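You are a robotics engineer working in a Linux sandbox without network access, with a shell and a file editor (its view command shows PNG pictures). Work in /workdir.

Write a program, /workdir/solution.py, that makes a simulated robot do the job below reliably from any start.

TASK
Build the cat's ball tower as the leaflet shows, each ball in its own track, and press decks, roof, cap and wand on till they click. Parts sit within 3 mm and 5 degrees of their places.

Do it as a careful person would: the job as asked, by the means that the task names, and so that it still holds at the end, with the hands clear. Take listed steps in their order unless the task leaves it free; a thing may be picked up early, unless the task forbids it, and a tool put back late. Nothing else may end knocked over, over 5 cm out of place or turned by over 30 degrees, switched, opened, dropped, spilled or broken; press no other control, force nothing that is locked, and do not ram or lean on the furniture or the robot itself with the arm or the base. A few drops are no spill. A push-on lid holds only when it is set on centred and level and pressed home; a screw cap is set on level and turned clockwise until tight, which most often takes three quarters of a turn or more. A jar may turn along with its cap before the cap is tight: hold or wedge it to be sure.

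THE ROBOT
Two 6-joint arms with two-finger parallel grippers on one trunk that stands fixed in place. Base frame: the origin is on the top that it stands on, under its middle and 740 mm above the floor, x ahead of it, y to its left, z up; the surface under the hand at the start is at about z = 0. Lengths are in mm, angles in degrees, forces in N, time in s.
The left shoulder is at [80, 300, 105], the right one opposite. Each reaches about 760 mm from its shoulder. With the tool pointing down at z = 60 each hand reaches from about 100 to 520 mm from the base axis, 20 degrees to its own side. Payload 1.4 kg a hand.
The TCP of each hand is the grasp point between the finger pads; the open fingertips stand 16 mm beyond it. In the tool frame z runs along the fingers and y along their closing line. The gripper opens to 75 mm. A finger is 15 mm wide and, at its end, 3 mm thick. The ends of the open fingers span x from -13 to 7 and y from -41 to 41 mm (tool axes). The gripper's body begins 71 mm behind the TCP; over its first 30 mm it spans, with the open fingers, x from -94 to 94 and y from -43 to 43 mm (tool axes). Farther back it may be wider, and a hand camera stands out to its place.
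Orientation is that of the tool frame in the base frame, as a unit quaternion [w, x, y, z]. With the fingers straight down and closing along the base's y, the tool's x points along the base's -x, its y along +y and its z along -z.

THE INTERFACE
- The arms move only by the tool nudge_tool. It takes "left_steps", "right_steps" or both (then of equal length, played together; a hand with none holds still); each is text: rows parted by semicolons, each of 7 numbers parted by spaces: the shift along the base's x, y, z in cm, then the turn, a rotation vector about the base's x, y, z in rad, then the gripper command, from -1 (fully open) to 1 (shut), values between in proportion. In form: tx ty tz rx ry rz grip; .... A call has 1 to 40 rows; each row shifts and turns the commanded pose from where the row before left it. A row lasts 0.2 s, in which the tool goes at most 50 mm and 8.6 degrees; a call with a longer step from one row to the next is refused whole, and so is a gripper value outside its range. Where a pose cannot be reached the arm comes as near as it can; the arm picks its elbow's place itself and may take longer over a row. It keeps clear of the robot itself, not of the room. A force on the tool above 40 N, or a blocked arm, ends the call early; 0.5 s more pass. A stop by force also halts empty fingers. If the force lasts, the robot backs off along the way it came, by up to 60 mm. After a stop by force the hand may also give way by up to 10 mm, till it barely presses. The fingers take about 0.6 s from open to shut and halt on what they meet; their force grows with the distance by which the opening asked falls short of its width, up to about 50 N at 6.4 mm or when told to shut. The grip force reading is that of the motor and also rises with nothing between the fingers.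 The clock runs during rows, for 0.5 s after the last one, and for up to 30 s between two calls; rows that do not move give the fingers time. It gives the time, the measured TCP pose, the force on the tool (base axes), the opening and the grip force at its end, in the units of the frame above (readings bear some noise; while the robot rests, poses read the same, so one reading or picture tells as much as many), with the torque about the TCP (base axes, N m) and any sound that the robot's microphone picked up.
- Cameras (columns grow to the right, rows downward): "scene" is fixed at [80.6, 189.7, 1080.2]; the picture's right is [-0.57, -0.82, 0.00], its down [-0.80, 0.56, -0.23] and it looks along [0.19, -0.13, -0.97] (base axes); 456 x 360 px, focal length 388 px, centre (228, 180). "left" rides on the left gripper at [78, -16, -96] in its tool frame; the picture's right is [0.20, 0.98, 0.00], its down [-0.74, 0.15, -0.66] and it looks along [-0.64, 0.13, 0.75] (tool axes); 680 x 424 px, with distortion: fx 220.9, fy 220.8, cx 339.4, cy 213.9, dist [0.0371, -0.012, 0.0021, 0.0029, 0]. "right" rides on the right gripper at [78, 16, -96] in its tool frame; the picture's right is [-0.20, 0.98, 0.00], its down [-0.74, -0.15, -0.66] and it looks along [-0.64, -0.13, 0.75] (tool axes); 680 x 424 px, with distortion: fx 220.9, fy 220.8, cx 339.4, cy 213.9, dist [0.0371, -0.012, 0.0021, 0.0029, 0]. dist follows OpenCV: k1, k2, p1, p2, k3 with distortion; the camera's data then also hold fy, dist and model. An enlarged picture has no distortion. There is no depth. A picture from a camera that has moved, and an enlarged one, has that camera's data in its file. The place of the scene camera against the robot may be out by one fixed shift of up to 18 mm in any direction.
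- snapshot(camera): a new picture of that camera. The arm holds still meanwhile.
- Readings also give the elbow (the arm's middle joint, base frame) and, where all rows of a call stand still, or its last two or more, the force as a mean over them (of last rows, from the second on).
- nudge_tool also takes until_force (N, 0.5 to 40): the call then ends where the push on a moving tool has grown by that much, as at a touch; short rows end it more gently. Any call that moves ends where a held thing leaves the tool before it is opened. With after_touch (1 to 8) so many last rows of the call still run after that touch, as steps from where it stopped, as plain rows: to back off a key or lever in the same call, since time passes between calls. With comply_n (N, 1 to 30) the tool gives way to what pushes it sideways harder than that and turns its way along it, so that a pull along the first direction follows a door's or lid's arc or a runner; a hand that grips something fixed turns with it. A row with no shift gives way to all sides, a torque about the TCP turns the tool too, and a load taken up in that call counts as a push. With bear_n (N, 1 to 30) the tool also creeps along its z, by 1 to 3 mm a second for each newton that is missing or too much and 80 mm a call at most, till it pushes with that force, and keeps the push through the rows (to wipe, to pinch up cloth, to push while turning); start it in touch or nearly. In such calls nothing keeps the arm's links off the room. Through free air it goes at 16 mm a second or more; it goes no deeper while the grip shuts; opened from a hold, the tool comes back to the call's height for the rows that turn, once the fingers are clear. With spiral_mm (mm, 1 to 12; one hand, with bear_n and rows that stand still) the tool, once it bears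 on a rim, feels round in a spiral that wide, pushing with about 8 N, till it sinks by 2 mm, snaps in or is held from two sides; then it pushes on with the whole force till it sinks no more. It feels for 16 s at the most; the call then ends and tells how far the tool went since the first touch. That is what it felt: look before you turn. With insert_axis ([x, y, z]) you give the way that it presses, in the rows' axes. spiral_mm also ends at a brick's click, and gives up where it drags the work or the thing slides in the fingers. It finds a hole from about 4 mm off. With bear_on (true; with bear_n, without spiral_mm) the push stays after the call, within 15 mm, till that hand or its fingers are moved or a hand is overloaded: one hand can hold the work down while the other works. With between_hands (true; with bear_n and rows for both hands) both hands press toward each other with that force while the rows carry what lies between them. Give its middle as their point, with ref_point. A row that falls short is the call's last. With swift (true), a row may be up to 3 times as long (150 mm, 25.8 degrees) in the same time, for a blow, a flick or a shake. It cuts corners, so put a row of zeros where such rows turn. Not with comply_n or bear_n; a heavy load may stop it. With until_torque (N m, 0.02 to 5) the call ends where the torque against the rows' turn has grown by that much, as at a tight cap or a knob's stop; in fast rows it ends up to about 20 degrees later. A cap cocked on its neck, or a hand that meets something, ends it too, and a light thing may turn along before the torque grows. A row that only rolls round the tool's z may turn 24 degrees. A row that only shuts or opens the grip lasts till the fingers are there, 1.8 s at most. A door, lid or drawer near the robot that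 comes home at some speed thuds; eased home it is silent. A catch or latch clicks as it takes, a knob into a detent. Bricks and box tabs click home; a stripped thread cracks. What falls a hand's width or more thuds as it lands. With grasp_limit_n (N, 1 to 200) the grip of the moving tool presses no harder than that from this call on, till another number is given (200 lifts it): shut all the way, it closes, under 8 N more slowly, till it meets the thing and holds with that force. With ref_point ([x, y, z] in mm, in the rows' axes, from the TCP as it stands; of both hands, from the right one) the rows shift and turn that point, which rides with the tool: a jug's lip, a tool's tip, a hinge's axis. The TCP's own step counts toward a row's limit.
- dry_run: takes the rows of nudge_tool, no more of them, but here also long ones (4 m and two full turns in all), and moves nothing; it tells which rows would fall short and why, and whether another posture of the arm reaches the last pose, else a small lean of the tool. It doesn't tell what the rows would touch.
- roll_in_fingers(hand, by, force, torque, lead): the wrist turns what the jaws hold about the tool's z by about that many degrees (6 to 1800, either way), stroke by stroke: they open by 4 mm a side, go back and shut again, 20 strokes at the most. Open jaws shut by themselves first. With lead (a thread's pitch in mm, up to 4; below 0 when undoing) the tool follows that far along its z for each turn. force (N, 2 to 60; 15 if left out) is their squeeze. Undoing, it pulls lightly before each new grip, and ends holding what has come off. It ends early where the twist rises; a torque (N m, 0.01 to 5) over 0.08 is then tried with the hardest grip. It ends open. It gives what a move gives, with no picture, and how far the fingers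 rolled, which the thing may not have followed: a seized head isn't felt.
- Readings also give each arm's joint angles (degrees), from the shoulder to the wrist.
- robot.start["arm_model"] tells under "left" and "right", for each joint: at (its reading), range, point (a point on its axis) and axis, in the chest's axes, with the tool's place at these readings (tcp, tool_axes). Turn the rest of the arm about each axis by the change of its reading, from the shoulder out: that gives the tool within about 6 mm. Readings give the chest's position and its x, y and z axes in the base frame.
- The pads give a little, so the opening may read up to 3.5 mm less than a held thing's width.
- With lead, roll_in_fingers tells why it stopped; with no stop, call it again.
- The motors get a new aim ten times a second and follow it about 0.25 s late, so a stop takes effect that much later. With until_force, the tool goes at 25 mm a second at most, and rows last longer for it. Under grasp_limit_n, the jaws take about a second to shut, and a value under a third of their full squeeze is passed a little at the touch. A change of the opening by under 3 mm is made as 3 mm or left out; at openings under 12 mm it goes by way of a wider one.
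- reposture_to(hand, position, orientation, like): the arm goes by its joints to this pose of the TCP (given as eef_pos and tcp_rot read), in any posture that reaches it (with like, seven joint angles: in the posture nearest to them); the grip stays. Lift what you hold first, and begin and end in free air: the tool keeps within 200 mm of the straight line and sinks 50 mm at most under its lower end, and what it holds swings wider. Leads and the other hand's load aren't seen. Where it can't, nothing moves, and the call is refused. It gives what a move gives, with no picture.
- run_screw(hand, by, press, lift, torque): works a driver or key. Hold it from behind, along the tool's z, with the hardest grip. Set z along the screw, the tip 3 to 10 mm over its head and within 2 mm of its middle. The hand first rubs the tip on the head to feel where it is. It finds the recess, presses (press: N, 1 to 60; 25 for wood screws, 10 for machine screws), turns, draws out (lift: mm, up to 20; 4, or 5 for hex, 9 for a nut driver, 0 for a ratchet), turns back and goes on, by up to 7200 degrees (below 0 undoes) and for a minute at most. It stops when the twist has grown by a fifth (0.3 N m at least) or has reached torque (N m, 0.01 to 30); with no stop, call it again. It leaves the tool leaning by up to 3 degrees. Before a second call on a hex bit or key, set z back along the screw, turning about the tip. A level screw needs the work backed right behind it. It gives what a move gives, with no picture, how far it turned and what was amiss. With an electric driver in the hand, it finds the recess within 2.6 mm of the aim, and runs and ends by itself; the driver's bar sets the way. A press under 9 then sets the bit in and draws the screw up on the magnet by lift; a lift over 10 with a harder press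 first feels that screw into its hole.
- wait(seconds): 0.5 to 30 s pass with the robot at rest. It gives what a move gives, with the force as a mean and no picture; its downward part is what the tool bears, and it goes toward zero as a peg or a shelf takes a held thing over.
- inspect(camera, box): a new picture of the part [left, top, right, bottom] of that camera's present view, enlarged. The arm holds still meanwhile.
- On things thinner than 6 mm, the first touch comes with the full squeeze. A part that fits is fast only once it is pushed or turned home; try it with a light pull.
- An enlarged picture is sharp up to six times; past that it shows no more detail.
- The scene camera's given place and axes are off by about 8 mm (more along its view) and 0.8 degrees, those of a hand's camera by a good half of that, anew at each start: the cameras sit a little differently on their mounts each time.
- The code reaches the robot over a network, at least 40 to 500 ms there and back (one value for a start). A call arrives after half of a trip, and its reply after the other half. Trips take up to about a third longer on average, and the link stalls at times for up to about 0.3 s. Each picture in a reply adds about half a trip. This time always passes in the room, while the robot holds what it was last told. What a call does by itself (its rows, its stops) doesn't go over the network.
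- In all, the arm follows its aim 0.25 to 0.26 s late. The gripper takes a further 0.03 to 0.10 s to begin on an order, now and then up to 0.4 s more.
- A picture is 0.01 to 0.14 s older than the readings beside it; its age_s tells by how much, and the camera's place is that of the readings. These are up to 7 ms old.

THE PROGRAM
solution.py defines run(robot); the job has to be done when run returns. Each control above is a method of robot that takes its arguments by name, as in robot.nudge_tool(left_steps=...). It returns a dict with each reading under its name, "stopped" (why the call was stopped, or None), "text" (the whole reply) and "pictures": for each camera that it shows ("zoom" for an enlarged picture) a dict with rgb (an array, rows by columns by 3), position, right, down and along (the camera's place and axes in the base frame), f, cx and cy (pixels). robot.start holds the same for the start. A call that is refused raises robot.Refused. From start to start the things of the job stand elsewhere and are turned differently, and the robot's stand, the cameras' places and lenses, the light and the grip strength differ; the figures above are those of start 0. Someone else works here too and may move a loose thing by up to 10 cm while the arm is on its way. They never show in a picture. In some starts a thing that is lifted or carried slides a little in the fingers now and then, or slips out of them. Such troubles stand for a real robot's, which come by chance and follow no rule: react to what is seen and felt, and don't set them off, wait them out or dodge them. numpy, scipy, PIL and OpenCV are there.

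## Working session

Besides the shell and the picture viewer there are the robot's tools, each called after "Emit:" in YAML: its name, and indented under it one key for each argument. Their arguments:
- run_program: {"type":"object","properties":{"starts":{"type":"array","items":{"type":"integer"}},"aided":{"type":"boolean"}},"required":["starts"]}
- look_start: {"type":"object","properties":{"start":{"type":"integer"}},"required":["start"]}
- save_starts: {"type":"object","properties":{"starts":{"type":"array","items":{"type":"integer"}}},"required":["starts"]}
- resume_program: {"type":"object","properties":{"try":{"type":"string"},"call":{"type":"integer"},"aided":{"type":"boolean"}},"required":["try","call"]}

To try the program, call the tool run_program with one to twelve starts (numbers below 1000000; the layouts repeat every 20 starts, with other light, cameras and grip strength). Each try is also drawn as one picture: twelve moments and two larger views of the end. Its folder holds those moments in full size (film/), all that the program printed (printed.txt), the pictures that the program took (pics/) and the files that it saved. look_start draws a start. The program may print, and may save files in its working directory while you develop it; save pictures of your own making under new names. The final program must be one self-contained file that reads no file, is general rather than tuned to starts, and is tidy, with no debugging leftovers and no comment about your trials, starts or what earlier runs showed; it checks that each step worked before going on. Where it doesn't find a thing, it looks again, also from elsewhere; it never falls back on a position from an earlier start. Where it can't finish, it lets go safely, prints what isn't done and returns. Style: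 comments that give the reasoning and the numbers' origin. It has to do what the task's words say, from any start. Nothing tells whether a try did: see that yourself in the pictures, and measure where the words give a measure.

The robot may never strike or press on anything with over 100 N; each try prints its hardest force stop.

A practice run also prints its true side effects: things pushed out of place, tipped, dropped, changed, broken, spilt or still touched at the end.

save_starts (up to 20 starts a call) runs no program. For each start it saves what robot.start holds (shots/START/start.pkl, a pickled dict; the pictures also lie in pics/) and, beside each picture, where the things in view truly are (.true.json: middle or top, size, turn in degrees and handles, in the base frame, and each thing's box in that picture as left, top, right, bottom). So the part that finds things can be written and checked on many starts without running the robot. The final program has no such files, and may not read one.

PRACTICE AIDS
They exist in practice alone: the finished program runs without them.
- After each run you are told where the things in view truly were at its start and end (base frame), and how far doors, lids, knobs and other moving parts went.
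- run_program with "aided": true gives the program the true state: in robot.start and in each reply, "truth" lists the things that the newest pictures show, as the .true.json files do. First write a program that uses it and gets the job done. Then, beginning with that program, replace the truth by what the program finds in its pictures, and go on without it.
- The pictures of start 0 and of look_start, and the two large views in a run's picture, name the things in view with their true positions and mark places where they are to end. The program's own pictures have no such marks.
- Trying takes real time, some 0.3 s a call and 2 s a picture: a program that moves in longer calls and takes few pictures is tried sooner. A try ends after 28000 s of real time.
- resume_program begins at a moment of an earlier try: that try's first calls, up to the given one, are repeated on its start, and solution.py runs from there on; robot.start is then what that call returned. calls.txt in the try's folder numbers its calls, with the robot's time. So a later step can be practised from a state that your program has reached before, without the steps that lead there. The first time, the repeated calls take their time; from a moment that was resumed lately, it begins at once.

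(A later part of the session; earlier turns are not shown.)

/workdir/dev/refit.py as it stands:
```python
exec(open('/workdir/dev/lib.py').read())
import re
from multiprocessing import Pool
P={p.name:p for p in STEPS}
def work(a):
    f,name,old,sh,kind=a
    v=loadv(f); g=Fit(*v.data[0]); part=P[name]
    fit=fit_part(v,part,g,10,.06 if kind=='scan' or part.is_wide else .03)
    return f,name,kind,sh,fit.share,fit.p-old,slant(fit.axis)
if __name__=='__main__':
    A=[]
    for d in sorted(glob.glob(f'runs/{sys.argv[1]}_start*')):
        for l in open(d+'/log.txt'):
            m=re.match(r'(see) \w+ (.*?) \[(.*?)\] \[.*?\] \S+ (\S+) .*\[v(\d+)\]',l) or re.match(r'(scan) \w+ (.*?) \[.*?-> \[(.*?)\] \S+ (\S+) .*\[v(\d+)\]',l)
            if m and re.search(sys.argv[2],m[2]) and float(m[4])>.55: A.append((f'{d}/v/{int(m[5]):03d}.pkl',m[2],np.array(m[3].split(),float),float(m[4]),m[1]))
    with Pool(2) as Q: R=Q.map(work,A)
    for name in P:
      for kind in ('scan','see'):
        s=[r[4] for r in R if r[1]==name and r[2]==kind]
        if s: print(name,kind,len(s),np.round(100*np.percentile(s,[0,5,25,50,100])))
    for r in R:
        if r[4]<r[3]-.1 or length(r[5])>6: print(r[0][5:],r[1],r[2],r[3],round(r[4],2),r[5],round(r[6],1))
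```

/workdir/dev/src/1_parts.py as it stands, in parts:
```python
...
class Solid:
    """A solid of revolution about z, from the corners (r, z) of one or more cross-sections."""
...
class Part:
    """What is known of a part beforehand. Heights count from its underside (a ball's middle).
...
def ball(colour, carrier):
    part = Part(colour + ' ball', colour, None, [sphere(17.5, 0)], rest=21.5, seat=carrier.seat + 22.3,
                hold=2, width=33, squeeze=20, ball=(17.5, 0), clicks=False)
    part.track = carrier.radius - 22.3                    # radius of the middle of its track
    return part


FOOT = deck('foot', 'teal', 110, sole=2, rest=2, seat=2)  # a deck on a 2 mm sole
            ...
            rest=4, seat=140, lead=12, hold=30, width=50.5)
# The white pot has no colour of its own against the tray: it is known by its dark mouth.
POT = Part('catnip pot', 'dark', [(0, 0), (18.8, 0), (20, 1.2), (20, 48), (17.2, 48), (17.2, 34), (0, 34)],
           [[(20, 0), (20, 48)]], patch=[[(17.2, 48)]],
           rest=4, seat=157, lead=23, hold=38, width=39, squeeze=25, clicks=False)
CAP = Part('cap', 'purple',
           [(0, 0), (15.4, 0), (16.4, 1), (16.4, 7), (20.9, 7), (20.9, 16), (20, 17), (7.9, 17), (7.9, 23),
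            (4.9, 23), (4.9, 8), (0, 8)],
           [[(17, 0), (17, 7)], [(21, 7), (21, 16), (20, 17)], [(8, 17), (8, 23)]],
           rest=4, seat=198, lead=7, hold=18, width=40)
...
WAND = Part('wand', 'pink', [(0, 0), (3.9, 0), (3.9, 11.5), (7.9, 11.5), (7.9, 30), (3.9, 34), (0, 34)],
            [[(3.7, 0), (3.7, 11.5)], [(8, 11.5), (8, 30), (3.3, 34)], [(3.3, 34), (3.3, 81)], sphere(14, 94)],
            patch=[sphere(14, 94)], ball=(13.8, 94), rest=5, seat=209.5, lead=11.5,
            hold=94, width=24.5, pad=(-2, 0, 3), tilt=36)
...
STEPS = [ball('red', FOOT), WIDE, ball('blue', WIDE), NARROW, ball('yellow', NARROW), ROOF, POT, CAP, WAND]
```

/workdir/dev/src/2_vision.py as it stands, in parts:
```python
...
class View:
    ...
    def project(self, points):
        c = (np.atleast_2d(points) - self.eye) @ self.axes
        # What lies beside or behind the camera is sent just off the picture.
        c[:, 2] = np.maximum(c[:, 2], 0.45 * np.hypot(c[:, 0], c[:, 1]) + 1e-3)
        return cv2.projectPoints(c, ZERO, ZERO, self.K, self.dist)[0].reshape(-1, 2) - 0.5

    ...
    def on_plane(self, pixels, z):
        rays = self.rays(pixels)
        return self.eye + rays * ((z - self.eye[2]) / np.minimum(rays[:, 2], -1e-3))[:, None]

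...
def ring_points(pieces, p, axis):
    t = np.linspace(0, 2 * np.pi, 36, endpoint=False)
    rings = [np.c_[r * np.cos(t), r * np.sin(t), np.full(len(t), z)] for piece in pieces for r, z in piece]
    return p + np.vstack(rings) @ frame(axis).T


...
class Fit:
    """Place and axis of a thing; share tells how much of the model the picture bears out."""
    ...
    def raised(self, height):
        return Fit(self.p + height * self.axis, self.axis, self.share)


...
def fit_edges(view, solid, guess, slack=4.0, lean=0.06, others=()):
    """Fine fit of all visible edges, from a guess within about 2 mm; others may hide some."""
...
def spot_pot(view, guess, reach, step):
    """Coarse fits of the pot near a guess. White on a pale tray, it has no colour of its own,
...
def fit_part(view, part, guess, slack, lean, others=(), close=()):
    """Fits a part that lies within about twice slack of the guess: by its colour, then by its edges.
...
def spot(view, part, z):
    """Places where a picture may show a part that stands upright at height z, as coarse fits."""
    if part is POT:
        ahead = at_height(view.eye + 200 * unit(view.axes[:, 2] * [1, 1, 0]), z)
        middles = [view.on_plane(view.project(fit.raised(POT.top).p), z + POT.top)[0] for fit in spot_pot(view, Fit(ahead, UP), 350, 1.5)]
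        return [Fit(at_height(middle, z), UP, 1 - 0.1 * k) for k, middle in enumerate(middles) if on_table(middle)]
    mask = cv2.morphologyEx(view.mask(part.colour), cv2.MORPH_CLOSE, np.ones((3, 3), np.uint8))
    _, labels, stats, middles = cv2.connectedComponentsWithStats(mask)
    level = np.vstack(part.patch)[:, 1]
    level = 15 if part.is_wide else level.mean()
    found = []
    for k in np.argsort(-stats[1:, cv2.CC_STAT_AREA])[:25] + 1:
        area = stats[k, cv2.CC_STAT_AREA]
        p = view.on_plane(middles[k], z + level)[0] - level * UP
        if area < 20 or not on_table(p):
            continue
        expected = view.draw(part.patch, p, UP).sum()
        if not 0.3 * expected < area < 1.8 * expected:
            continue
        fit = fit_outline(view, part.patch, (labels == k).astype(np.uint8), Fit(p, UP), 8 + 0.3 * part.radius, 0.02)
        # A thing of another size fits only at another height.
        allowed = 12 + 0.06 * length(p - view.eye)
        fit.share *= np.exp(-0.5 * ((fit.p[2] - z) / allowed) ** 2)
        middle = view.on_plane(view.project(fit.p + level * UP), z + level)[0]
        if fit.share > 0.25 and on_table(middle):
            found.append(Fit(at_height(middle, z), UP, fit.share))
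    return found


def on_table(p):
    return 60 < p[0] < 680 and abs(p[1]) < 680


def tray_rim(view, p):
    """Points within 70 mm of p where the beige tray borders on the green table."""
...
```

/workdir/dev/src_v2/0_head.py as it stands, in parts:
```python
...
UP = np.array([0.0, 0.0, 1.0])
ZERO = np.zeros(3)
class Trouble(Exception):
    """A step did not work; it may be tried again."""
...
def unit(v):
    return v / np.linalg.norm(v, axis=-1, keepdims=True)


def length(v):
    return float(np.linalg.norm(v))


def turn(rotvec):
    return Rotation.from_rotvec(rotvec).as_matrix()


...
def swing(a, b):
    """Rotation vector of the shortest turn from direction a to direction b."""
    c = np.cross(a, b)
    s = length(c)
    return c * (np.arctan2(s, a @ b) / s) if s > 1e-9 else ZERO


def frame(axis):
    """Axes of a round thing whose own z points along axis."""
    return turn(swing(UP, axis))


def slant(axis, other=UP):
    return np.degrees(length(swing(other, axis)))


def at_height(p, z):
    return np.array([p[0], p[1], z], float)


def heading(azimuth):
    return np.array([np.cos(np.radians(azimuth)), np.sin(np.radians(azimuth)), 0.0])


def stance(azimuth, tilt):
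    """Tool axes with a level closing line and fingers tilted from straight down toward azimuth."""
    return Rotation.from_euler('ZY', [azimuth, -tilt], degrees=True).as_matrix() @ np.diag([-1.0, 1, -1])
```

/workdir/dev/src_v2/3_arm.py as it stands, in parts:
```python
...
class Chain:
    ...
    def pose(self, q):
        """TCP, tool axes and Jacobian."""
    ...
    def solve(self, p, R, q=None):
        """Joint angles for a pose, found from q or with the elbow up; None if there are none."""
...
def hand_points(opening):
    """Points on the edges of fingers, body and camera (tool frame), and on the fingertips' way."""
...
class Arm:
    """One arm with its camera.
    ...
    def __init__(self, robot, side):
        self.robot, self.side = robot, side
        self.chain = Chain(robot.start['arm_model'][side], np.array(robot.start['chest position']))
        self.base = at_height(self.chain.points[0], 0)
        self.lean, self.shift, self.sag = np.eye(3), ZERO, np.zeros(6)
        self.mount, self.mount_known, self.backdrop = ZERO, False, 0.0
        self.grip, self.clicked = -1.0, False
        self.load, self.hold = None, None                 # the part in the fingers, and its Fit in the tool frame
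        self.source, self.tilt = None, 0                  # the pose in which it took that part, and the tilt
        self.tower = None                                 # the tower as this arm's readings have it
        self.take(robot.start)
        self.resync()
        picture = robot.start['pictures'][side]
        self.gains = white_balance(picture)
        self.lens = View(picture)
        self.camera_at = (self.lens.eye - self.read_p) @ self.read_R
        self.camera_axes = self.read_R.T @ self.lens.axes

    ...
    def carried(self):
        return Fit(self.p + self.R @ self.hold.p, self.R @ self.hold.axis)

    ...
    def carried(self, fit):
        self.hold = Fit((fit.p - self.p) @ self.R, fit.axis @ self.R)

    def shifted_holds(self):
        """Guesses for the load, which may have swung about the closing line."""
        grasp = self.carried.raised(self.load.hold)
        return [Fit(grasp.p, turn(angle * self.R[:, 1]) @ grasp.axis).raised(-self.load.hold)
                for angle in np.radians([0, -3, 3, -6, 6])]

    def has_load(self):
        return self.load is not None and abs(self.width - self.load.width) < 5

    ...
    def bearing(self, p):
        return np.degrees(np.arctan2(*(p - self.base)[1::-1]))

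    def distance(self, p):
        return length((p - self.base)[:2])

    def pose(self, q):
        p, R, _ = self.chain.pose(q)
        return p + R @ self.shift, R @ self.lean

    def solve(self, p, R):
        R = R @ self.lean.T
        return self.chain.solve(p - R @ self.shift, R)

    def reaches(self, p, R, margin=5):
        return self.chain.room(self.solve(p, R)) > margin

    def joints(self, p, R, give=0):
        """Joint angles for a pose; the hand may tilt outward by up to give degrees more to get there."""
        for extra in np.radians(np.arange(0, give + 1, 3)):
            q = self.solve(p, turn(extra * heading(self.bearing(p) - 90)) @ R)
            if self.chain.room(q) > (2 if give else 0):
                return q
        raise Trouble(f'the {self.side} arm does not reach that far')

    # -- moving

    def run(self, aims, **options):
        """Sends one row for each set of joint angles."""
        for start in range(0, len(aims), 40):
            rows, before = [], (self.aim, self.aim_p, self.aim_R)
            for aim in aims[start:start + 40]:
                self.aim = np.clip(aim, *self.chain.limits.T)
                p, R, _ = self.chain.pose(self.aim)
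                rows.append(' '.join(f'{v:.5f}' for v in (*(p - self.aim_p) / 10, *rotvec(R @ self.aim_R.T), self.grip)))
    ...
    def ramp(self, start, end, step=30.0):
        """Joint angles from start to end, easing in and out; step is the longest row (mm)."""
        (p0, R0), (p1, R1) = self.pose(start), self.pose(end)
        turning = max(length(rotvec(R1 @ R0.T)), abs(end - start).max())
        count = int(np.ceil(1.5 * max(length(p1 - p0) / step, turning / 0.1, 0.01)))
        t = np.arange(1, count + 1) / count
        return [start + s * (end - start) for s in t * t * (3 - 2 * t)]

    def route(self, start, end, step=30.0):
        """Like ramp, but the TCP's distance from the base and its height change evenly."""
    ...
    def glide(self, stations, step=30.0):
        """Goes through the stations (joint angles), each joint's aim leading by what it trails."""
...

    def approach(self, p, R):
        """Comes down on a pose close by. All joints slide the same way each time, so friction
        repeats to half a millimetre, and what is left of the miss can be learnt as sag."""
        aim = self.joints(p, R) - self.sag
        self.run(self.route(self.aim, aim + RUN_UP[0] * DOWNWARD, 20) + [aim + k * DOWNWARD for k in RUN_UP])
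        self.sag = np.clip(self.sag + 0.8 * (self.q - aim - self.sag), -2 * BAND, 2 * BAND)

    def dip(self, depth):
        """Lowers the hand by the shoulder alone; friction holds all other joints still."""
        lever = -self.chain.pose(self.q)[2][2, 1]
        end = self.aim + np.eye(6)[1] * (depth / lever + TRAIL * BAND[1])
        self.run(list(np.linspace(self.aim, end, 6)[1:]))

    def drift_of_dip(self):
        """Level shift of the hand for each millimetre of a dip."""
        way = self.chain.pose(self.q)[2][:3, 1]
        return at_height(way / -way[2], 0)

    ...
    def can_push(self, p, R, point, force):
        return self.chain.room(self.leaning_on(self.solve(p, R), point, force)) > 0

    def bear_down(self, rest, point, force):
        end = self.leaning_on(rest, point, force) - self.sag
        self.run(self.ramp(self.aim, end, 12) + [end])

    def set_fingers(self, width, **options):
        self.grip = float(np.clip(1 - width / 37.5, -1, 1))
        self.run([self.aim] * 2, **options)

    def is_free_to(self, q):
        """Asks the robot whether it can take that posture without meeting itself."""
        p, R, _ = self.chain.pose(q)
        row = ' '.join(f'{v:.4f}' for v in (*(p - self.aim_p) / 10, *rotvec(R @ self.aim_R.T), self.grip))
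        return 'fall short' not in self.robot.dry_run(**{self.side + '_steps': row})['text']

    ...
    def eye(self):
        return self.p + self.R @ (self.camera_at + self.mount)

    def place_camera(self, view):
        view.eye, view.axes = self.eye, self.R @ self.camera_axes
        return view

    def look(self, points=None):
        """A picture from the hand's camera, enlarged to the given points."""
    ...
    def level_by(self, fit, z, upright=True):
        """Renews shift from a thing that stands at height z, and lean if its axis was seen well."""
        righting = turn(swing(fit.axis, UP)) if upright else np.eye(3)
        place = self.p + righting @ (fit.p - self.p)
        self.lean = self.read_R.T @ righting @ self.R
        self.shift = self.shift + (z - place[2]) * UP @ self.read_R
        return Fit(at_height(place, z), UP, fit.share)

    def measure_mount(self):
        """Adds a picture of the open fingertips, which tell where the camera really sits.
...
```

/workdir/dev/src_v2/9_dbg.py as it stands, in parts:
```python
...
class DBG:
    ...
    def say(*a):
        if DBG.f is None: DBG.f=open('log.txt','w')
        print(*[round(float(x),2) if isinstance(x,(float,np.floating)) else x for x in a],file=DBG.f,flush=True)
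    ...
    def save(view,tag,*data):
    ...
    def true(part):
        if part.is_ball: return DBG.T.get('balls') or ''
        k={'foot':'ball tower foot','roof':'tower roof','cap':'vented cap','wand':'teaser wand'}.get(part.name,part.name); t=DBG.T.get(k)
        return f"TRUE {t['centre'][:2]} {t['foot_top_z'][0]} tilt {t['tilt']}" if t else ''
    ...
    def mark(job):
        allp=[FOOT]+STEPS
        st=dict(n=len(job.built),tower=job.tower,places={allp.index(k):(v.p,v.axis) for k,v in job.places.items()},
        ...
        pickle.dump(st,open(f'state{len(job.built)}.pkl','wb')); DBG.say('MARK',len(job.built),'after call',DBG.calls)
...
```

```bash
cd /workdir && cat > dev/src/4_table.py <<'E'
# ---------------------------------------------------------------- the table

# Shares of a model's edges that a picture bears out: true fits reach 0.7 to 1, chance ones about 0.5.
PROOF = 0.68                          # for a thing that is sought
LIKELY = 0.55                         # for one that is where it was expected
GLIMPSE = 0.45                        # for one that is held, and so partly hidden
# The open fingers hide all but a gap of 24 degrees of what lies far off, so lookouts are that far apart.
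LOOKOUTS = (10, 34, -14, 58, -38)


def around(part, fit, margin):
    """Points that frame a part with a margin, to aim a picture."""
    rings = [(part.radius + margin, part.bottom - margin), (part.radius + margin, part.top + margin)]
    return ring_points([rings], fit.p, fit.axis)


class Table:
    """What stands where, the ways of the hands between these things, and the search for them."""

    def __init__(self, robot):
        self.arms = [Arm(robot, 'left'), Arm(robot, 'right')]
        self.built = [FOOT]
        self.places = {}              # where each loose part was last seen
        self.tower = None             # the point on the table under the tower's axis

    @property
    def top(self):
        return max(part.seat + part.top for part in self.built)

    @property
    def tower_solid(self):
        return Solid([section + [0, part.seat] for part in self.built for section in part.solid.sections])

    @property
    def storey(self):
        """The uppermost wide part, by which the tower is known from above."""
        return [part for part in self.built if part.is_wide][-1]

    def on_tower(self, p):
        return self.tower is not None and length((p - self.tower)[:2]) < FOOT.radius

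    def other(self, arm):
        return self.arms[arm is self.arms[0]]

    # -- ways

    def obstacles(self, without=None):
        """Upright cylinders (x, y, radius, top) round the arms' bases and all that is known to stand about."""
        found = [(*arm.base[:2], 70, 135) for arm in self.arms]
        for part, fit in self.places.items():
            if part is not without:
                found += [(*fit.p[:2], *np.max(piece, 0) + [0, fit.p[2]]) for piece in part.hull]
        for part in self.built if self.tower is not None else []:
            spread = part.track if part.is_ball else 0
            found += [(*self.tower[:2], *np.max(piece, 0) + [spread, part.seat]) for piece in part.hull]
        return np.array(found)

    @staticmethod
    def clearance(arm, p, R, obstacles, opening=75):
        points = p + hand_points(opening) @ R.T
        if arm.load:
            points = np.vstack([points, ring_points(arm.load.hull, p + R @ arm.hold.p, R @ arm.hold.axis)])
        beside = np.linalg.norm(points[:, None, :2] - obstacles[:, :2], axis=2) - obstacles[:, 2]
        above = points[:, 2:] - obstacles[:, 3]
        outside = np.hypot(np.maximum(beside, 0), np.maximum(above, 0))
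        return (outside + np.minimum(np.maximum(beside, above), 0)).min()

    def travel(self, arm, p, R, toward=None):
        """Up, across and down; no higher than it takes to pass all things by 25 mm.

        The part that the hand goes toward is no obstacle to it.
        """
        end = arm.joints(p, R, give=30)
        obstacles = self.obstacles(toward)
        ways = []
        for z in max(arm.p[2], p[2]) + np.arange(0, 150, 20):
            stations = [arm.above(arm.p, arm.R, z), arm.above(p, R, z)]
            if any(q is None for q in stations) or (ways and ways[-1][0] > 25):
                break
            ways.append((min(self.clearance(arm, *arm.pose(q), obstacles) for q in arm.route(*stations)), stations))
        room, stations = max(ways, key=lambda way: way[0], default=(0, []))
        if room < 5:
            raise Trouble(f'there is no clear way for the {arm.side} hand')
        arm.glide(stations + [end], 22 if arm.load else 35)

    def lookout(self, arm, inward):
        """From here the camera sees the table from 150 mm before the arm's base on."""
        azimuth = -inward if arm.side == 'left' else inward
        self.travel(arm, arm.base + 215 * heading(azimuth) + 165 * UP, stance(azimuth, 12))

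    # -- loose parts

    def scan(self, arm, wide, part):
        """Checks each likely place in a wide picture by an enlarged one."""
        for guess in spot(wide, part, part.rest):
            if self.on_tower(guess.p) or arm.distance(guess.p) > 600:
                continue
            view = arm.look(around(part, guess, 25))
            fit = fit_part(view, part, guess, 10, 0.06)
            DBG.say('scan', arm.side, part.name, guess.p, guess.share, '->', fit.p, slant(fit.axis), fit.share, DBG.true(part), DBG.save(view, part.name, guess))  #DBG
            if fit.share > PROOF and abs(fit.p[2] - part.rest) < 30 and slant(fit.axis) < 15:
                self.places[part] = Fit(view.on_plane(view.project(fit.p), part.rest)[0], UP)
                return

    def search(self, parts):
        """Looks from one lookout after the other till the tower and the parts are found."""
        for inward, arm in ((inward, arm) for inward in LOOKOUTS for arm in self.arms):
            missing = [part for part in parts if part not in self.places]
            if self.tower is not None and not missing:
                return
            try:
                self.lookout(arm, inward)
            except Trouble:
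                continue
            arm.measure_mount()
            wide = arm.look()
            DBG.save(wide, 'scan')  #DBG
            if self.tower is None:
                self.spot_tower(arm, wide)
            for part in missing:
                self.scan(arm, arm.place_camera(wide), part)

    def see_part(self, arm, part, slack, margin):
        """Renews a part's place from close by. If it stands on its tray, it levels the arm's readings."""
        guess = self.places[part]
        view = arm.look(around(part, guess, margin))
        fit = fit_part(view, part, guess, slack, 0.06 if part.is_wide else 0.03, close=[guess] if slack < 5 else [])
        DBG.say('see', arm.side, part.name, fit.p, fit.p - guess.p, slant(fit.axis), fit.share, DBG.true(part), DBG.save(view, part.name, guess))  #DBG
        if fit.share < LIKELY:
            if not self.on_tower(guess.p):
                del self.places[part]
            raise Trouble(f'the {part.name} is not where it was')
        self.places[part] = fit if self.on_tower(fit.p) else arm.level_by(fit, part.rest, upright=part.is_wide)
        return arm.place_camera(view)

    # -- the tower

    def fit_tower(self, view, guess, slack, others=()):
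        """Fits all that is built; the Fit's point is the one on the table."""
        solid, storey = self.tower_solid, self.storey
        rough = fit_part(view, storey, guess.raised(storey.seat), slack, 0.06, others).raised(-storey.seat)
        best = max((fit_edges(view, solid, start, others=others) for start in (guess, rough)), key=share)
        # Its many rings can match their neighbours' edges: a second start each way gets out of that.
        starts = [Fit(best.p + step, best.axis) for step in 2.5 * np.vstack([np.eye(3), -np.eye(3)])]
        return max([best] + [fit_edges(view, solid, start, others=others) for start in starts], key=share)

    def tower_for(self, arm):
        return arm.tower or Fit(self.tower, UP)

    def finds_tower(self, arm, guess, slack=15):
        """Looks for the tower near a guess; if it is there, notes its place and levels the arm's readings."""
        view = arm.look(ring_points([[(FOOT.radius + slack, 0), (60, self.top + slack)]], guess.p, UP))
        fit = self.fit_tower(view, guess, slack, [(arm.load.solid, arm.carried)] if arm.load else [])
        DBG.say('tower', arm.side, fit.p - guess.p, slant(fit.axis), fit.share, DBG.true(FOOT), DBG.save(view, 'tower', guess, len(self.built)))  #DBG
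        if fit.share < LIKELY or slant(fit.axis) > 10:
            return False
        arm.tower = arm.level_by(fit, 0)
        self.tower = arm.tower.p
        return True

    def see_tower(self, arm, slack=15):
        if not self.finds_tower(arm, self.tower_for(arm), slack):
            raise Trouble('the tower is not where it was')

    def spot_tower(self, arm, wide):
        """Looks for the tower anywhere in a wide picture."""
        self.other(arm).tower = None
        guesses = spot(wide, self.storey, self.storey.seat)
        return any(self.finds_tower(arm, guess.raised(-self.storey.seat)) for guess in guesses)

    def post(self, arm):
        """Sets a hand where its camera sees the tower's top from the side, under its own fingers."""
        aside = 0
        for _ in range(5):
            tower = self.tower_for(arm)
            azimuth = arm.bearing(tower.p) + aside
            reach = max(arm.distance(tower.p) - 170, 170)
            self.travel(arm, arm.base + reach * heading(azimuth) + (self.top + 115) * UP, stance(azimuth, 45))
            arm.measure_mount()
            if not aside and self.finds_tower(arm, tower):
                return
            aside = 0 if self.spot_tower(arm, arm.look()) else 24 if aside <= 0 else -24
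        raise Trouble('the tower is nowhere to be seen')
E
git mv 2>/dev/null; mv dev/src/4_job.py /tmp/4_job_old.py
cat > dev/src/5_job.py <<'E'
# ---------------------------------------------------------------- the job

TRANSIT = 35                          # room over the tower on the way in: height errors, sag and friction
FIRST_HOVER, HOVER = 14, 5            # room over the mouth while a part is lined up
DEEP = np.array([-20.0, 0, -38])      # well inside the fingers' triangle, 19 mm clear of the gripper's body
# Push fits take up to about 25 N, and the arm's give and friction use up a quarter of what is asked.
PRESSES = range(16, 41, 4)
ATTEMPTS = 6


def holding(part, fit, R):
    """Pose of the hand that holds a part; R are its axes for a part that stands upright."""
    R = frame(fit.axis) @ R
    return fit.raised(part.hold).p - R @ part.pad, R


def upright_at(arm, place, R):
    """Pose of the hand, turned the least from R, that has its load upright at a place."""
    R = turn(swing(R @ arm.hold.axis, UP)) @ R
    return place - R @ arm.hold.p, R


class Job(Table):

    def __init__(self, robot):
        super().__init__(robot)
        self.presses = 0              # how often the present step's part was pressed with the full force

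    @property
    def to_do(self):
        return STEPS[len(self.built) - 1:]

    @property
    def clicked(self):
        return any(arm.clicked for arm in self.arms)

    def seat(self, arm, part):
        """Where a part ends; a ball goes in the stretch of its track that is nearest to the arm."""
        tower = self.tower_for(arm).p
        aside = part.track * heading(arm.bearing(tower)) if part.is_ball else ZERO
        return Fit(at_height(tower - aside, part.seat), UP)

    # -- taking and leaving

    def choose_arm(self, part):
        """The nearer arm that can do it, with the least tilt of its hand that reaches over the tower."""
        source = Fit(self.places[part].p, UP)
        # The wand may lean on its way in: with less tilt, its hand's camera keeps the cap in view.
        highest = part.lead + (FIRST_HOVER if part is WAND else TRANSIT)
        push = 36 if part.clicks and part is not WAND else 8
        for arm in sorted(self.arms, key=lambda arm: arm.distance(source.p)):
            goal = self.seat(arm, part)
            for arm.tilt in range(part.tilt, 73, 2):
                there, here = stance(arm.bearing(goal.p), arm.tilt), stance(arm.bearing(source.p), arm.tilt)
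                if (all(arm.reaches(*holding(part, goal.raised(z), there), 8) for z in (0, highest))
                        and all(arm.reaches(*holding(part, source.raised(z), here)) for z in (0, 38))
                        and arm.can_push(*holding(part, goal, there), goal.p, push)):
                    return arm
        raise Trouble(f'no arm reaches both the {part.name} and the tower')

    def choose_grasp(self, arm, part, opening, rim):
        """The hand's axes for the grasp: as near to the arm's own plane as the room round it allows."""
        place = self.places[part]
        obstacles = np.vstack([self.obstacles(part)] + [(*p[:2], 3, 13) for p in rim])
        options = []
        for offset in range(-90, 91, 10):
            R = stance(arm.bearing(place.p) + offset, arm.tilt)
            if all(arm.reaches(*holding(part, place.raised(z), R)) for z in (0, 38)):
                room = self.clearance(arm, *holding(part, place, R), obstacles, opening)
                options.append((min(room, 12) - 0.04 * abs(offset), room, R))
        for _, room, R in sorted(options, key=lambda option: -option[0])[:8]:
            DBG.say('grasp', part.name, 'tilt', arm.tilt, 'azimuth', np.degrees(np.arctan2(R[1, 2], R[0, 2])) - arm.bearing(place.p), 'room', room, len(rim))  #DBG
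            if room > -2 and arm.is_free_to(arm.joints(*holding(part, place, R))):
                return R
        raise Trouble(f'there is no room to grasp the {part.name}')

    def grasp(self, arm, part):
        # The first look is from at most 430 mm out, which keeps the hand off the things behind the trays.
        place = self.places[part].p
        azimuth, z = arm.bearing(place), max(place[2] + part.top + 50, 115)
        self.travel(arm, arm.base + min(arm.distance(place), 430) * heading(azimuth) + z * UP, stance(azimuth, part.tilt))
        view = self.see_part(arm, part, 15, 40)
        opening = min(part.width + (18 if part is CAP else 26), 75)
        R = self.choose_grasp(arm, part, opening, tray_rim(view, self.places[part].p))

        def over(height):
            return holding(part, self.places[part].raised(height), R)
        self.travel(arm, *over(65), toward=part)
        self.see_part(arm, part, 10, 20)
        # From 38 mm up the fingertips are still clear of the part, or wide on both sides of it.
        for _ in range(3):
            arm.approach(*over(38))
            self.see_part(arm, part, 4, 12)
            if length(arm.p - over(38)[0]) < 3.5:
                break
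        if opening < 75:
            arm.set_fingers(opening)
        for allowed in (2, 5):
            arm.approach(*over(0))
            if length(arm.p - over(0)[0]) < allowed:
                break
        else:
            raise Trouble(f'the hand does not get down round the {part.name}')
        arm.set_fingers(0, grasp_limit_n=part.squeeze)
        arm.load, arm.carried = part, self.places.pop(part)
        # Shutting, the fingers draw the part into their middle.
        arm.hold.p[1] = -part.hold * arm.hold.axis[1]
        arm.source = arm.carried.p, arm.R, arm.lean, arm.shift
        if not arm.has_load():
            raise Trouble(f'the fingers missed the {part.name}')

    def see_load(self, arm):
        """Checks that the part is still held, and measures how."""
        part, guess = arm.load, arm.carried
        if not arm.has_load():
            raise Trouble(f'the {part.name} slipped out')
        view = arm.look(around(part, guess, 15))
        fit = fit_part(view, part, guess, 5, 0.08, close=arm.shifted_holds())
        if fit.share > GLIMPSE:
            arm.carried = fit
        DBG.say('load', part.name, (fit.p - guess.p) @ arm.R, np.degrees(swing(guess.axis, fit.axis)) @ arm.R, 'pad', arm.hold.p + part.hold * arm.hold.axis, fit.share, DBG.true(part), DBG.save(view, 'held ' + part.name, guess, arm.p, arm.R))  #DBG

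    def unload(self, arm):
        """Notes that the part has left the hand. Over the tower, it is taken to be in its seat till it is seen."""
        if self.on_tower(arm.carried.p):
            self.places[arm.load] = self.seat(arm, arm.load)
        arm.load = None

    def let_go(self, arm):
        """Opens, rises clear of the part, and opens fully."""
        part = arm.load
        self.unload(arm)
        # In a track there is little room beside a ball.
        arm.set_fingers(75 if part is WAND else part.width + (16 if part.is_ball else 25))
        away = 45 * UP - (45 * arm.R[:, 2] if part is WAND else ZERO)
        arm.glide([arm.joints(arm.p + away, arm.R, give=21)], 15)
        if arm.grip > -1:
            arm.set_fingers(75)

    # -- balls

    def lay_ball(self, arm, part):
        R = stance(arm.bearing(self.tower), arm.tilt)

        def over(height):
            arm.hold.axis = UP @ R
            return upright_at(arm, self.seat(arm, part).raised(height).p, R)
        self.travel(arm, *over(60))
        self.see_tower(arm)
        arm.approach(*over(28))
        self.see_load(arm)
        self.see_tower(arm, 4)
        arm.approach(*over(12))
        arm.approach(*over(0))
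        DBG.say('ball at', arm.carried.p - self.seat(arm, part).p)  #DBG
        self.let_go(arm)

    def in_track(self, arm, part):
        """Does this hand's camera show the ball lying in its track? It may have rolled along."""
        guess = self.tower_for(arm)
        view = arm.look(ring_points([[(part.track + 45, part.seat + z) for z in (-25, 40)]], guess.p, UP))
        tower = self.fit_tower(view, guess, 12)
        for guess in spot(view, part, part.seat + tower.p[2]):
            fit = fit_part(view, part, guess, 5, 0, [(self.tower_solid, tower)])
            # A ball's size tells its distance only to some per cent, so the track's level is used for that.
            middle = view.on_plane(view.project(fit.p), tower.p[2] + part.seat + (tower.p - fit.p)[:2] @ tower.axis[:2])[0]
            off_track = length(((middle - tower.p) @ frame(tower.axis))[:2]) - part.track
            DBG.say('track', arm.side, part.name, off_track, length(middle - fit.p) / length(middle - view.eye), fit.share, tower.share, DBG.true(part), DBG.save(view, 'track', tower, len(self.built)))  #DBG
            if min(fit.share, tower.share) < GLIMPSE:
                continue
            if abs(off_track) < 7 and length(middle - fit.p) < 0.07 * length(middle - view.eye):
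                return True
            if self.on_tower(fit.p):
                self.places[part] = fit
        return False

    # -- measuring a part against its seat

    def sight(self, arm, part, guess, slack, close=()):
        """One camera's measure of a part against the tower; the guess is in that arm's readings.

        Gives the part as seen, and its offset: its underside and axis in the tower's frame,
        counted from its seat.
        """
        room = 15 if part.is_wide else 35
        tower = self.tower_for(arm)
        view = arm.look(np.vstack([around(part, guess, room), around(part, tower.raised(part.seat - 40), room)]))
        tower = self.fit_tower(view, tower, 6, [(part.solid, guess)])
        fit = fit_part(view, part, guess, slack, 0.06, [(self.tower_solid, tower)], [guess, *close])
        tower = fit_edges(view, self.tower_solid, tower, others=[(part.solid, fit)])
        axes = frame(tower.axis)
        offset = Fit((fit.p - tower.p) @ axes - part.seat * UP, fit.axis @ axes, min(fit.share, tower.share))
        DBG.say('   sight', arm.side, part.name, offset.p, np.degrees(swing(UP, offset.axis))[:2], fit.share, tower.share, 'surprise', fit.p - guess.p, DBG.true(part), DBG.true(FOOT), DBG.save(view, 'sight', guess, tower, len(self.built)))  #DBG
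        if tower.share > GLIMPSE:
            arm.tower = tower
        return fit, offset

    def watch(self, arm, slack):
        """The offset of this hand's load as the other hand sees it."""
        watcher = self.other(arm)
        ours, theirs = self.tower_for(arm), self.tower_for(watcher)
        across = frame(theirs.axis) @ frame(ours.axis).T
        guess = Fit(theirs.p + across @ (arm.carried.p - ours.p), across @ arm.carried.axis)
        return self.sight(watcher, arm.load, guess, slack)[1]

    def cross_bearing(self, arm, ours, theirs):
        """Joins two offsets: left and right by the hand's own camera, all but depth by the watcher's."""
        across = heading(arm.bearing(self.tower) + 90)
        line = unit(self.tower + arm.load.seat * UP - self.other(arm).eye)
        trusted = np.eye(3) - np.outer(line, line)
        gain = np.linalg.solve(np.outer(across, across) + trusted + 0.03 * np.eye(3), trusted)
        DBG.say('   fused', ours.p + gain @ (theirs.p - ours.p))  #DBG
        return Fit(ours.p + gain @ (theirs.p - ours.p), unit(ours.axis + gain @ (theirs.axis - ours.axis)), ours.share)

    def gauge(self, arm, slack=6):
        """The offset of the carried part.

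        A wide part hides the tower from its own hand's camera, so the other hand watches it. Pot
        and cap are seen best by their own hand. Under the long wand that camera sees too little
        of the tower for more than left and right, which is just what the watcher judges worst.
        """
        part, offsets = arm.load, []
        if not arm.has_load():
            raise Trouble(f'the {part.name} slipped out')
        if not part.is_wide:
            fit, offset = self.sight(arm, part, arm.carried, slack, arm.shifted_holds())
            offsets += [offset] * bool(offset.share > GLIMPSE)
            if fit.share > GLIMPSE:
                arm.carried = fit
        if part is WAND or not offsets:
            offset = self.watch(arm, slack)
            offsets += [offset] * bool(offset.share > GLIMPSE)
        if not offsets:
            raise Trouble(f'the {part.name} cannot be made out over the tower')
        offset = self.cross_bearing(arm, *offsets) if len(offsets) == 2 else offsets[0]
        axis = turn(swing(offset.axis, UP)) @ arm.carried.axis
        arm.tower = Fit(arm.carried.p - frame(axis) @ (offset.p + part.seat * UP), axis)
        return offset

    def is_engaged(self, arm):
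        """Does the held part reach into the one below?"""
        part = arm.load
        if part.is_ball or length(arm.carried.p - self.seat(arm, part).p) > 30:
            return False
        offset = self.gauge(arm)
        return offset.p[2] < part.lead - 3 and length(offset.p[:2]) < 4

    def is_seated(self, arm, part):
        """The task allows 3 mm and 5 degrees. A part that lies elsewhere on the tower is noted."""
        fit, offset = self.sight(arm, part, self.tower_for(arm).raised(part.seat), 12)
        if offset.share < LIKELY:
            return False
        self.places[part] = fit
        return abs(offset.p[2]) < 2.5 and length(offset.p[:2]) < 3 and slant(offset.axis) < 5

    # -- fitting

    @staticmethod
    def corrected(arm, offset, wanted):
        """Pose of the hand that brings the load upright, from the gauged to the wanted offset."""
        righting = turn(swing(offset.axis, UP))
        underside = arm.carried.p
        moved = underside + frame(arm.tower.axis) @ (wanted - offset.p)
        return moved + righting @ (arm.p - underside), righting @ arm.R

    def line_up(self, arm, part):
        """Hovers the part over its mouth, so placed that a dip takes it through the middle.

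        Chamfers catch a wide part from 2 mm off, the others from 1 to 2 mm. The hand repeats to
        about 0.8 mm, so the demand is eased a little with each round.
        """
        tolerance = 1.2 if part.is_wide else 0.7
        for count in range(9):
            offset = self.gauge(arm, 6 if count else 15)
            gap = offset.p[2] - part.lead
            miss = length((offset.p + max(gap, 0) * arm.drift_of_dip())[:2])
            DBG.say('gauge', part.name, 'gap', gap, 'miss', miss, 'slant', slant(offset.axis))  #DBG
            if gap < HOVER + 4 and miss < tolerance * (1 + 0.15 * count) and slant(offset.axis) < 1.5 + 0.3 * count:
                return offset
            height = HOVER if count and miss < 8 else FIRST_HOVER
            arm.approach(*self.corrected(arm, offset, (part.lead + height) * UP - height * arm.drift_of_dip()))
        raise Trouble(f'the {part.name} cannot be lined up')

    def insert(self, arm, part):
        """Brings the part over the tower and lowers it into its mouth."""
        goal = self.seat(arm, part)
        self.travel(arm, *upright_at(arm, goal.raised(part.lead + TRANSIT).p, stance(arm.bearing(goal.p), arm.tilt)))
        self.see_load(arm)
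        if part in (POT, CAP):
            self.see_tower(arm)
        offset = self.line_up(arm, part)
        seated = self.corrected(arm, offset, ZERO)
        arm.dip(offset.p[2] - part.lead + 4)
        arm.glide([arm.joints(*seated)], 4)
        if not (self.clicked or self.is_engaged(arm)):
            raise Trouble(f'the {part.name} caught on the rim')

    def press(self, arm, forces):
        """Presses harder step by step, till there is a click or the robot stops the arm."""
        rest, point = arm.q, arm.carried.raised(arm.load.hold).p
        try:
            for force in forces:
                if not self.clicked:
                    arm.bear_down(rest, point, force)
                    if arm.clicked: DBG.say('SNAP', arm.load.name, force, arm.force)  #DBG
        except Trouble:
            if not arm.has_load():
                raise
        arm.run(arm.ramp(arm.aim, arm.q - arm.sag, 15))

    def take_deeper(self, arm):
        """Takes the wand anew, now that it stands in its hole. Only the soft fingertips keep it
        from swinging on the way, but through them the press would overload the wrist."""
        wand = arm.carried
        self.unload(arm)
        arm.set_fingers(75)
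        for tilt in range(32, 61, 4):
            R = stance(arm.bearing(wand.p), tilt)
            p = wand.raised(WAND.hold).p - R @ DEEP
            if arm.reaches(p + 25 * UP, R) and arm.can_push(p, R, wand.p, 36):
                break
        arm.glide([arm.joints(p, R)], 12)
        for _ in range(4):
            self.see_tower(arm, 8)
            wand, offset = self.sight(arm, WAND, arm.tower.raised(WAND.seat), 4)
            if offset.share < LIKELY or offset.p[2] > 6:
                raise Trouble('the wand does not stand in its hole')
            p = wand.raised(WAND.hold).p - R @ DEEP
            if length(arm.p - p) < 6 and abs((arm.p - p) @ R[:, 1]) < 1.5:
                break
            arm.approach(p, R)
        arm.set_fingers(0)
        arm.load, arm.carried = WAND, wand
        del self.places[WAND]

    def set_on(self, arm, part):
        if not self.is_engaged(arm):
            self.insert(arm, part)
        # The pot only has to slide down to its floor, and the wand far enough to stand by itself.
        if part in (POT, WAND) and (arm.carried.p - arm.tower.p) @ arm.tower.axis > part.seat + 2:
            self.press(arm, [8])
        if part is WAND and not self.clicked:
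            self.take_deeper(arm)
        if part.clicks:
            self.press(arm, PRESSES)
            self.presses += 1
        self.let_go(arm)

    # -- the steps

    def is_done(self, part, cameras):
        """A part that sits right but stays silent under three full presses is left as it is."""
        if not any((self.in_track if part.is_ball else self.is_seated)(arm, part) for arm in cameras):
            return False
        return not part.clicks or self.clicked or self.presses >= 3

    def attempt(self, part):
        """Goes on from wherever the part is: on the tower, on the table or in a hand."""
        if part in self.places and self.on_tower(self.places[part].p):
            for arm in self.arms:
                self.post(arm)
            del self.places[part]
            if self.is_done(part, self.arms):
                return
        arm = next((arm for arm in self.arms if arm.load), None)
        if arm is None:
            self.search([part])
            if self.tower is None or part not in self.places:
                raise Trouble(f'the {FOOT.name if self.tower is None else part.name} is nowhere to be seen')
            arm = self.choose_arm(part)
        DBG.say('=====', part.name, arm.side, arm.tilt)  #DBG
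        self.post(self.other(arm))
        if not arm.load:
            self.grasp(arm, part)
            if not self.is_engaged(arm):
                arm.rise(45, give=15)
                self.see_load(arm)
        (self.lay_ball if part.is_ball else self.set_on)(arm, part)
        if not self.is_done(part, [self.other(arm), arm]):
            raise Trouble(f'the {part.name} is not home')

    def recover(self):
        """Takes the working hand up and out of whatever it was doing."""
        for arm in self.arms:
            arm.tower = None
            if arm.load and (self.clicked or not arm.has_load()):
                self.unload(arm)
            if arm.load:
                arm.rise(30)
            elif arm.grip > -1:
                arm.set_fingers(arm.width + 20)
                arm.rise(45)
                arm.set_fingers(75)

    def step(self, part):
        self.presses = 0
        for arm in self.arms:
            arm.clicked = False
        for count in range(ATTEMPTS):
            try:
                if count:
                    self.recover()
                self.attempt(part)
            except Trouble as trouble:
                print(f'Trouble with the {part.name}: {trouble}.')
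                DBG.say('TROUBLE', trouble)  #DBG
                continue
            if part.clicks and not self.clicked:
                print(f'The {part.name} sits in its place, but no click was heard.')
            self.places.pop(part, None)
            self.built.append(part)
            return True
        return False

    def withdraw(self, arm):
        """Puts back what the hand still holds and takes it away from the tower."""
        if arm.load:
            place, R, arm.lean, arm.shift = arm.source
            self.travel(arm, *upright_at(arm, place + 45 * UP, R))
            for height in (15, 0):
                arm.approach(*upright_at(arm, place + height * UP, R))
            self.let_go(arm)
        self.lookout(arm, -14)

    def run(self):
        for arm in self.arms:
            arm.measure_mount()
        self.search(self.to_do)
        while self.to_do:
            DBG.mark(self)  #DBG
            if not self.step(self.to_do[0]):
                print('Not done:', ', '.join(part.name for part in self.to_do))
                break
        for arm in self.arms:
            for _ in range(2):
                try:
                    self.recover()
                    self.withdraw(arm)
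                    break
                except Trouble as trouble:
                    print(f'Trouble in taking the {arm.side} hand away: {trouble}.')


def run(robot):
    Job(robot).run()
E
python3 - <<'E'
f='/workdir/dev/src/3_arm.py'; s=open(f).read()
def rep(a,b):
    global s
    assert s.count(a)==1,a
    s=s.replace(a,b)
rep('''    # -- moving
''','''    def above(self, p, R, z):
        """Joint angles over p at height z, or None. Close to its base the arm has to stretch out to get high."""
        for out in np.arange(0, max(260 - self.distance(p), 1), 20):
            try:
                return self.joints(at_height(p, z) + out * heading(self.bearing(p)), R, give=51)
            except Trouble:
                continue
        return None

    # -- moving
''')
rep('''    def approach(self, p, R):''','''    def rise(self, height):
        q = self.above(self.p, self.R, self.p[2] + height)
        if q is not None:
            self.glide([q], 10)

    def approach(self, p, R):''')
rep("self.sag + 0.8 * (","self.sag + 0.7 * (")
rep("# the pose in which it took that part, and the tilt","# where and how it took that part")
open(f,'w').write(s)
f='/workdir/dev/src/5_job.py'; s=open(f).read()
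rep("arm.rise(45, give=15)","arm.rise(45)")
open(f,'w').write(s)
f='/workdir/dev/src/2_vision.py'; s=open(f).read()
rep('''        ahead = at_height(view.eye + 200 * unit(view.axes[:, 2] * [1, 1, 0]), z)
        middles = [view.on_plane(view.project(fit.raised(POT.top).p), z + POT.top)[0] for fit in spot_pot(view, Fit(ahead, UP), 350, 1.5)]
        return [Fit(at_height(middle, z), UP, 1 - 0.1 * k) for k, middle in enumerate(middles) if on_table(middle)]
''','''        ahead = at_height(view.eye + 200 * unit(view.axes[:, 2] * [1, 1, 0]), z)
        return [fit for fit in spot_pot(view, Fit(ahead, UP), 350, 1.5) if fit.share > 0.45 and on_table(fit.p)]
''')
rep('''            found.append(Fit(at_height(middle, z), UP, fit.share))
    return found
''','''            found.append(Fit(at_height(middle, z), UP, fit.share))
    return sorted(found, key=share, reverse=True)[:3]
''')
rep('"""Places where a picture may show a part that stands upright at height z, as coarse fits."""','"""The likeliest places where a picture may show a part upright at height z, as coarse fits."""')
rep("return 60 < p[0] < 680 and abs(p[1]) < 680","return 60 < p[0] < 620 and abs(p[1]) < 680")
open(f,'w').write(s)
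f='/workdir/dev/src/1_parts.py'; s=open(f).read()
rep("# The white pot has no colour of its own against the tray: it is known by its dark mouth.\n","")
rep("Part('catnip pot', 'dark',","Part('catnip pot', None,")
rep("[[(20, 0), (20, 48)]], patch=[[(17.2, 48)]],\n           rest","[[(20, 0), (20, 48)]], rest")
open(f,'w').write(s)
E
python3 dev/build.py dev
sed -n 216,230p runs/018_start5/log.txt | cut -c1-150
```

```text
     . 324.0 l 8 [218.1 125.6 292.5] e [ 2.9 -2.6 -2. ] [-0.   0.1 -0. ] F [ 0.4  0.2 -2.2] w 74.9 
tower left [-0.4  0.5 -2.4] 0.02 0.92 TRUE [326.0, 6.0] 0.0 tilt 0 [v82]
     . 329.9 r 23 [ 206.  -213.7  115.1] e [-1.8  0.7  1.9] [0.3 0.2 0.1] F [-1.1 -0.2 -0.1] w 74.9 
see right catnip pot [ 203.4 -216.3    4.4] [-3.  -1.6  0.4] 0.86 0.92 TRUE [207.0, -220.0] 4.0 tilt 0 [v83]
grasp catnip pot tilt 31 offset -50 room 19.39 140
     . 335.6 r 24 [ 199.3 -214.5  111.9] e [-1.4 -0.4 -0.4] [0.2 0.6 0.1] F [ 1.2 -1.  -1.5] w 74.9 
see right catnip pot [ 197.3 -211.7    2.8] [-6.2  4.7 -1.2] 1.47 0.91 TRUE [207.0, -220.0] 4.0 tilt 0 [v84]
     . 338.5 r 11 [ 193.5 -208.4   83.6] e [-0.9  1.2 -1.7] [0.  0.9 0.1] F [ 0.6 -0.9 -0.2] w 74.9 
see right catnip pot [ 197.8 -211.6    2.9] [ 0.5  0.1 -1.1] 1.26 0.93 TRUE [207.0, -220.0] 4.0 tilt 0 [v85]
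     . 339.9 r 2 [ 193.5 -208.4   84.9] e [-0.9  1.2 -1.5] [-0.1  0.7  0. ] F [ 1.2  0.2 -1.1] w 65.0 
     . 342.6 r 11 [ 195.2 -209.9   48.4] e [ 0.2  0.9 -1.5] [-0.1  0.7 -0.2] F [ 1.6  0.1 -0.2] w 65.0 
     . 345.0 r 2 [ 195.3 -209.9   48.5] e [ 0.3  0.9 -1.4] [-0.1  0.7 -0.2] F [ 1.8  0.3 -0.3] w 39.6 
     . 347.6 r 10 [ 193.5 -210.7   93.4] e [-1.5  0.4 -1.5] [-0.   0.7  0.1] F [ 0.8 -0.9 -0.9] w 39.6 
load catnip pot [-1.3  0.4  0.9] [-0.   1.2  0. ] pad [-1.1  0.4  8.4] 0.99 TRUE [206.0, -219.0] 49.0 tilt 0 [v86]
TROUBLE no clear way for the right hand
```

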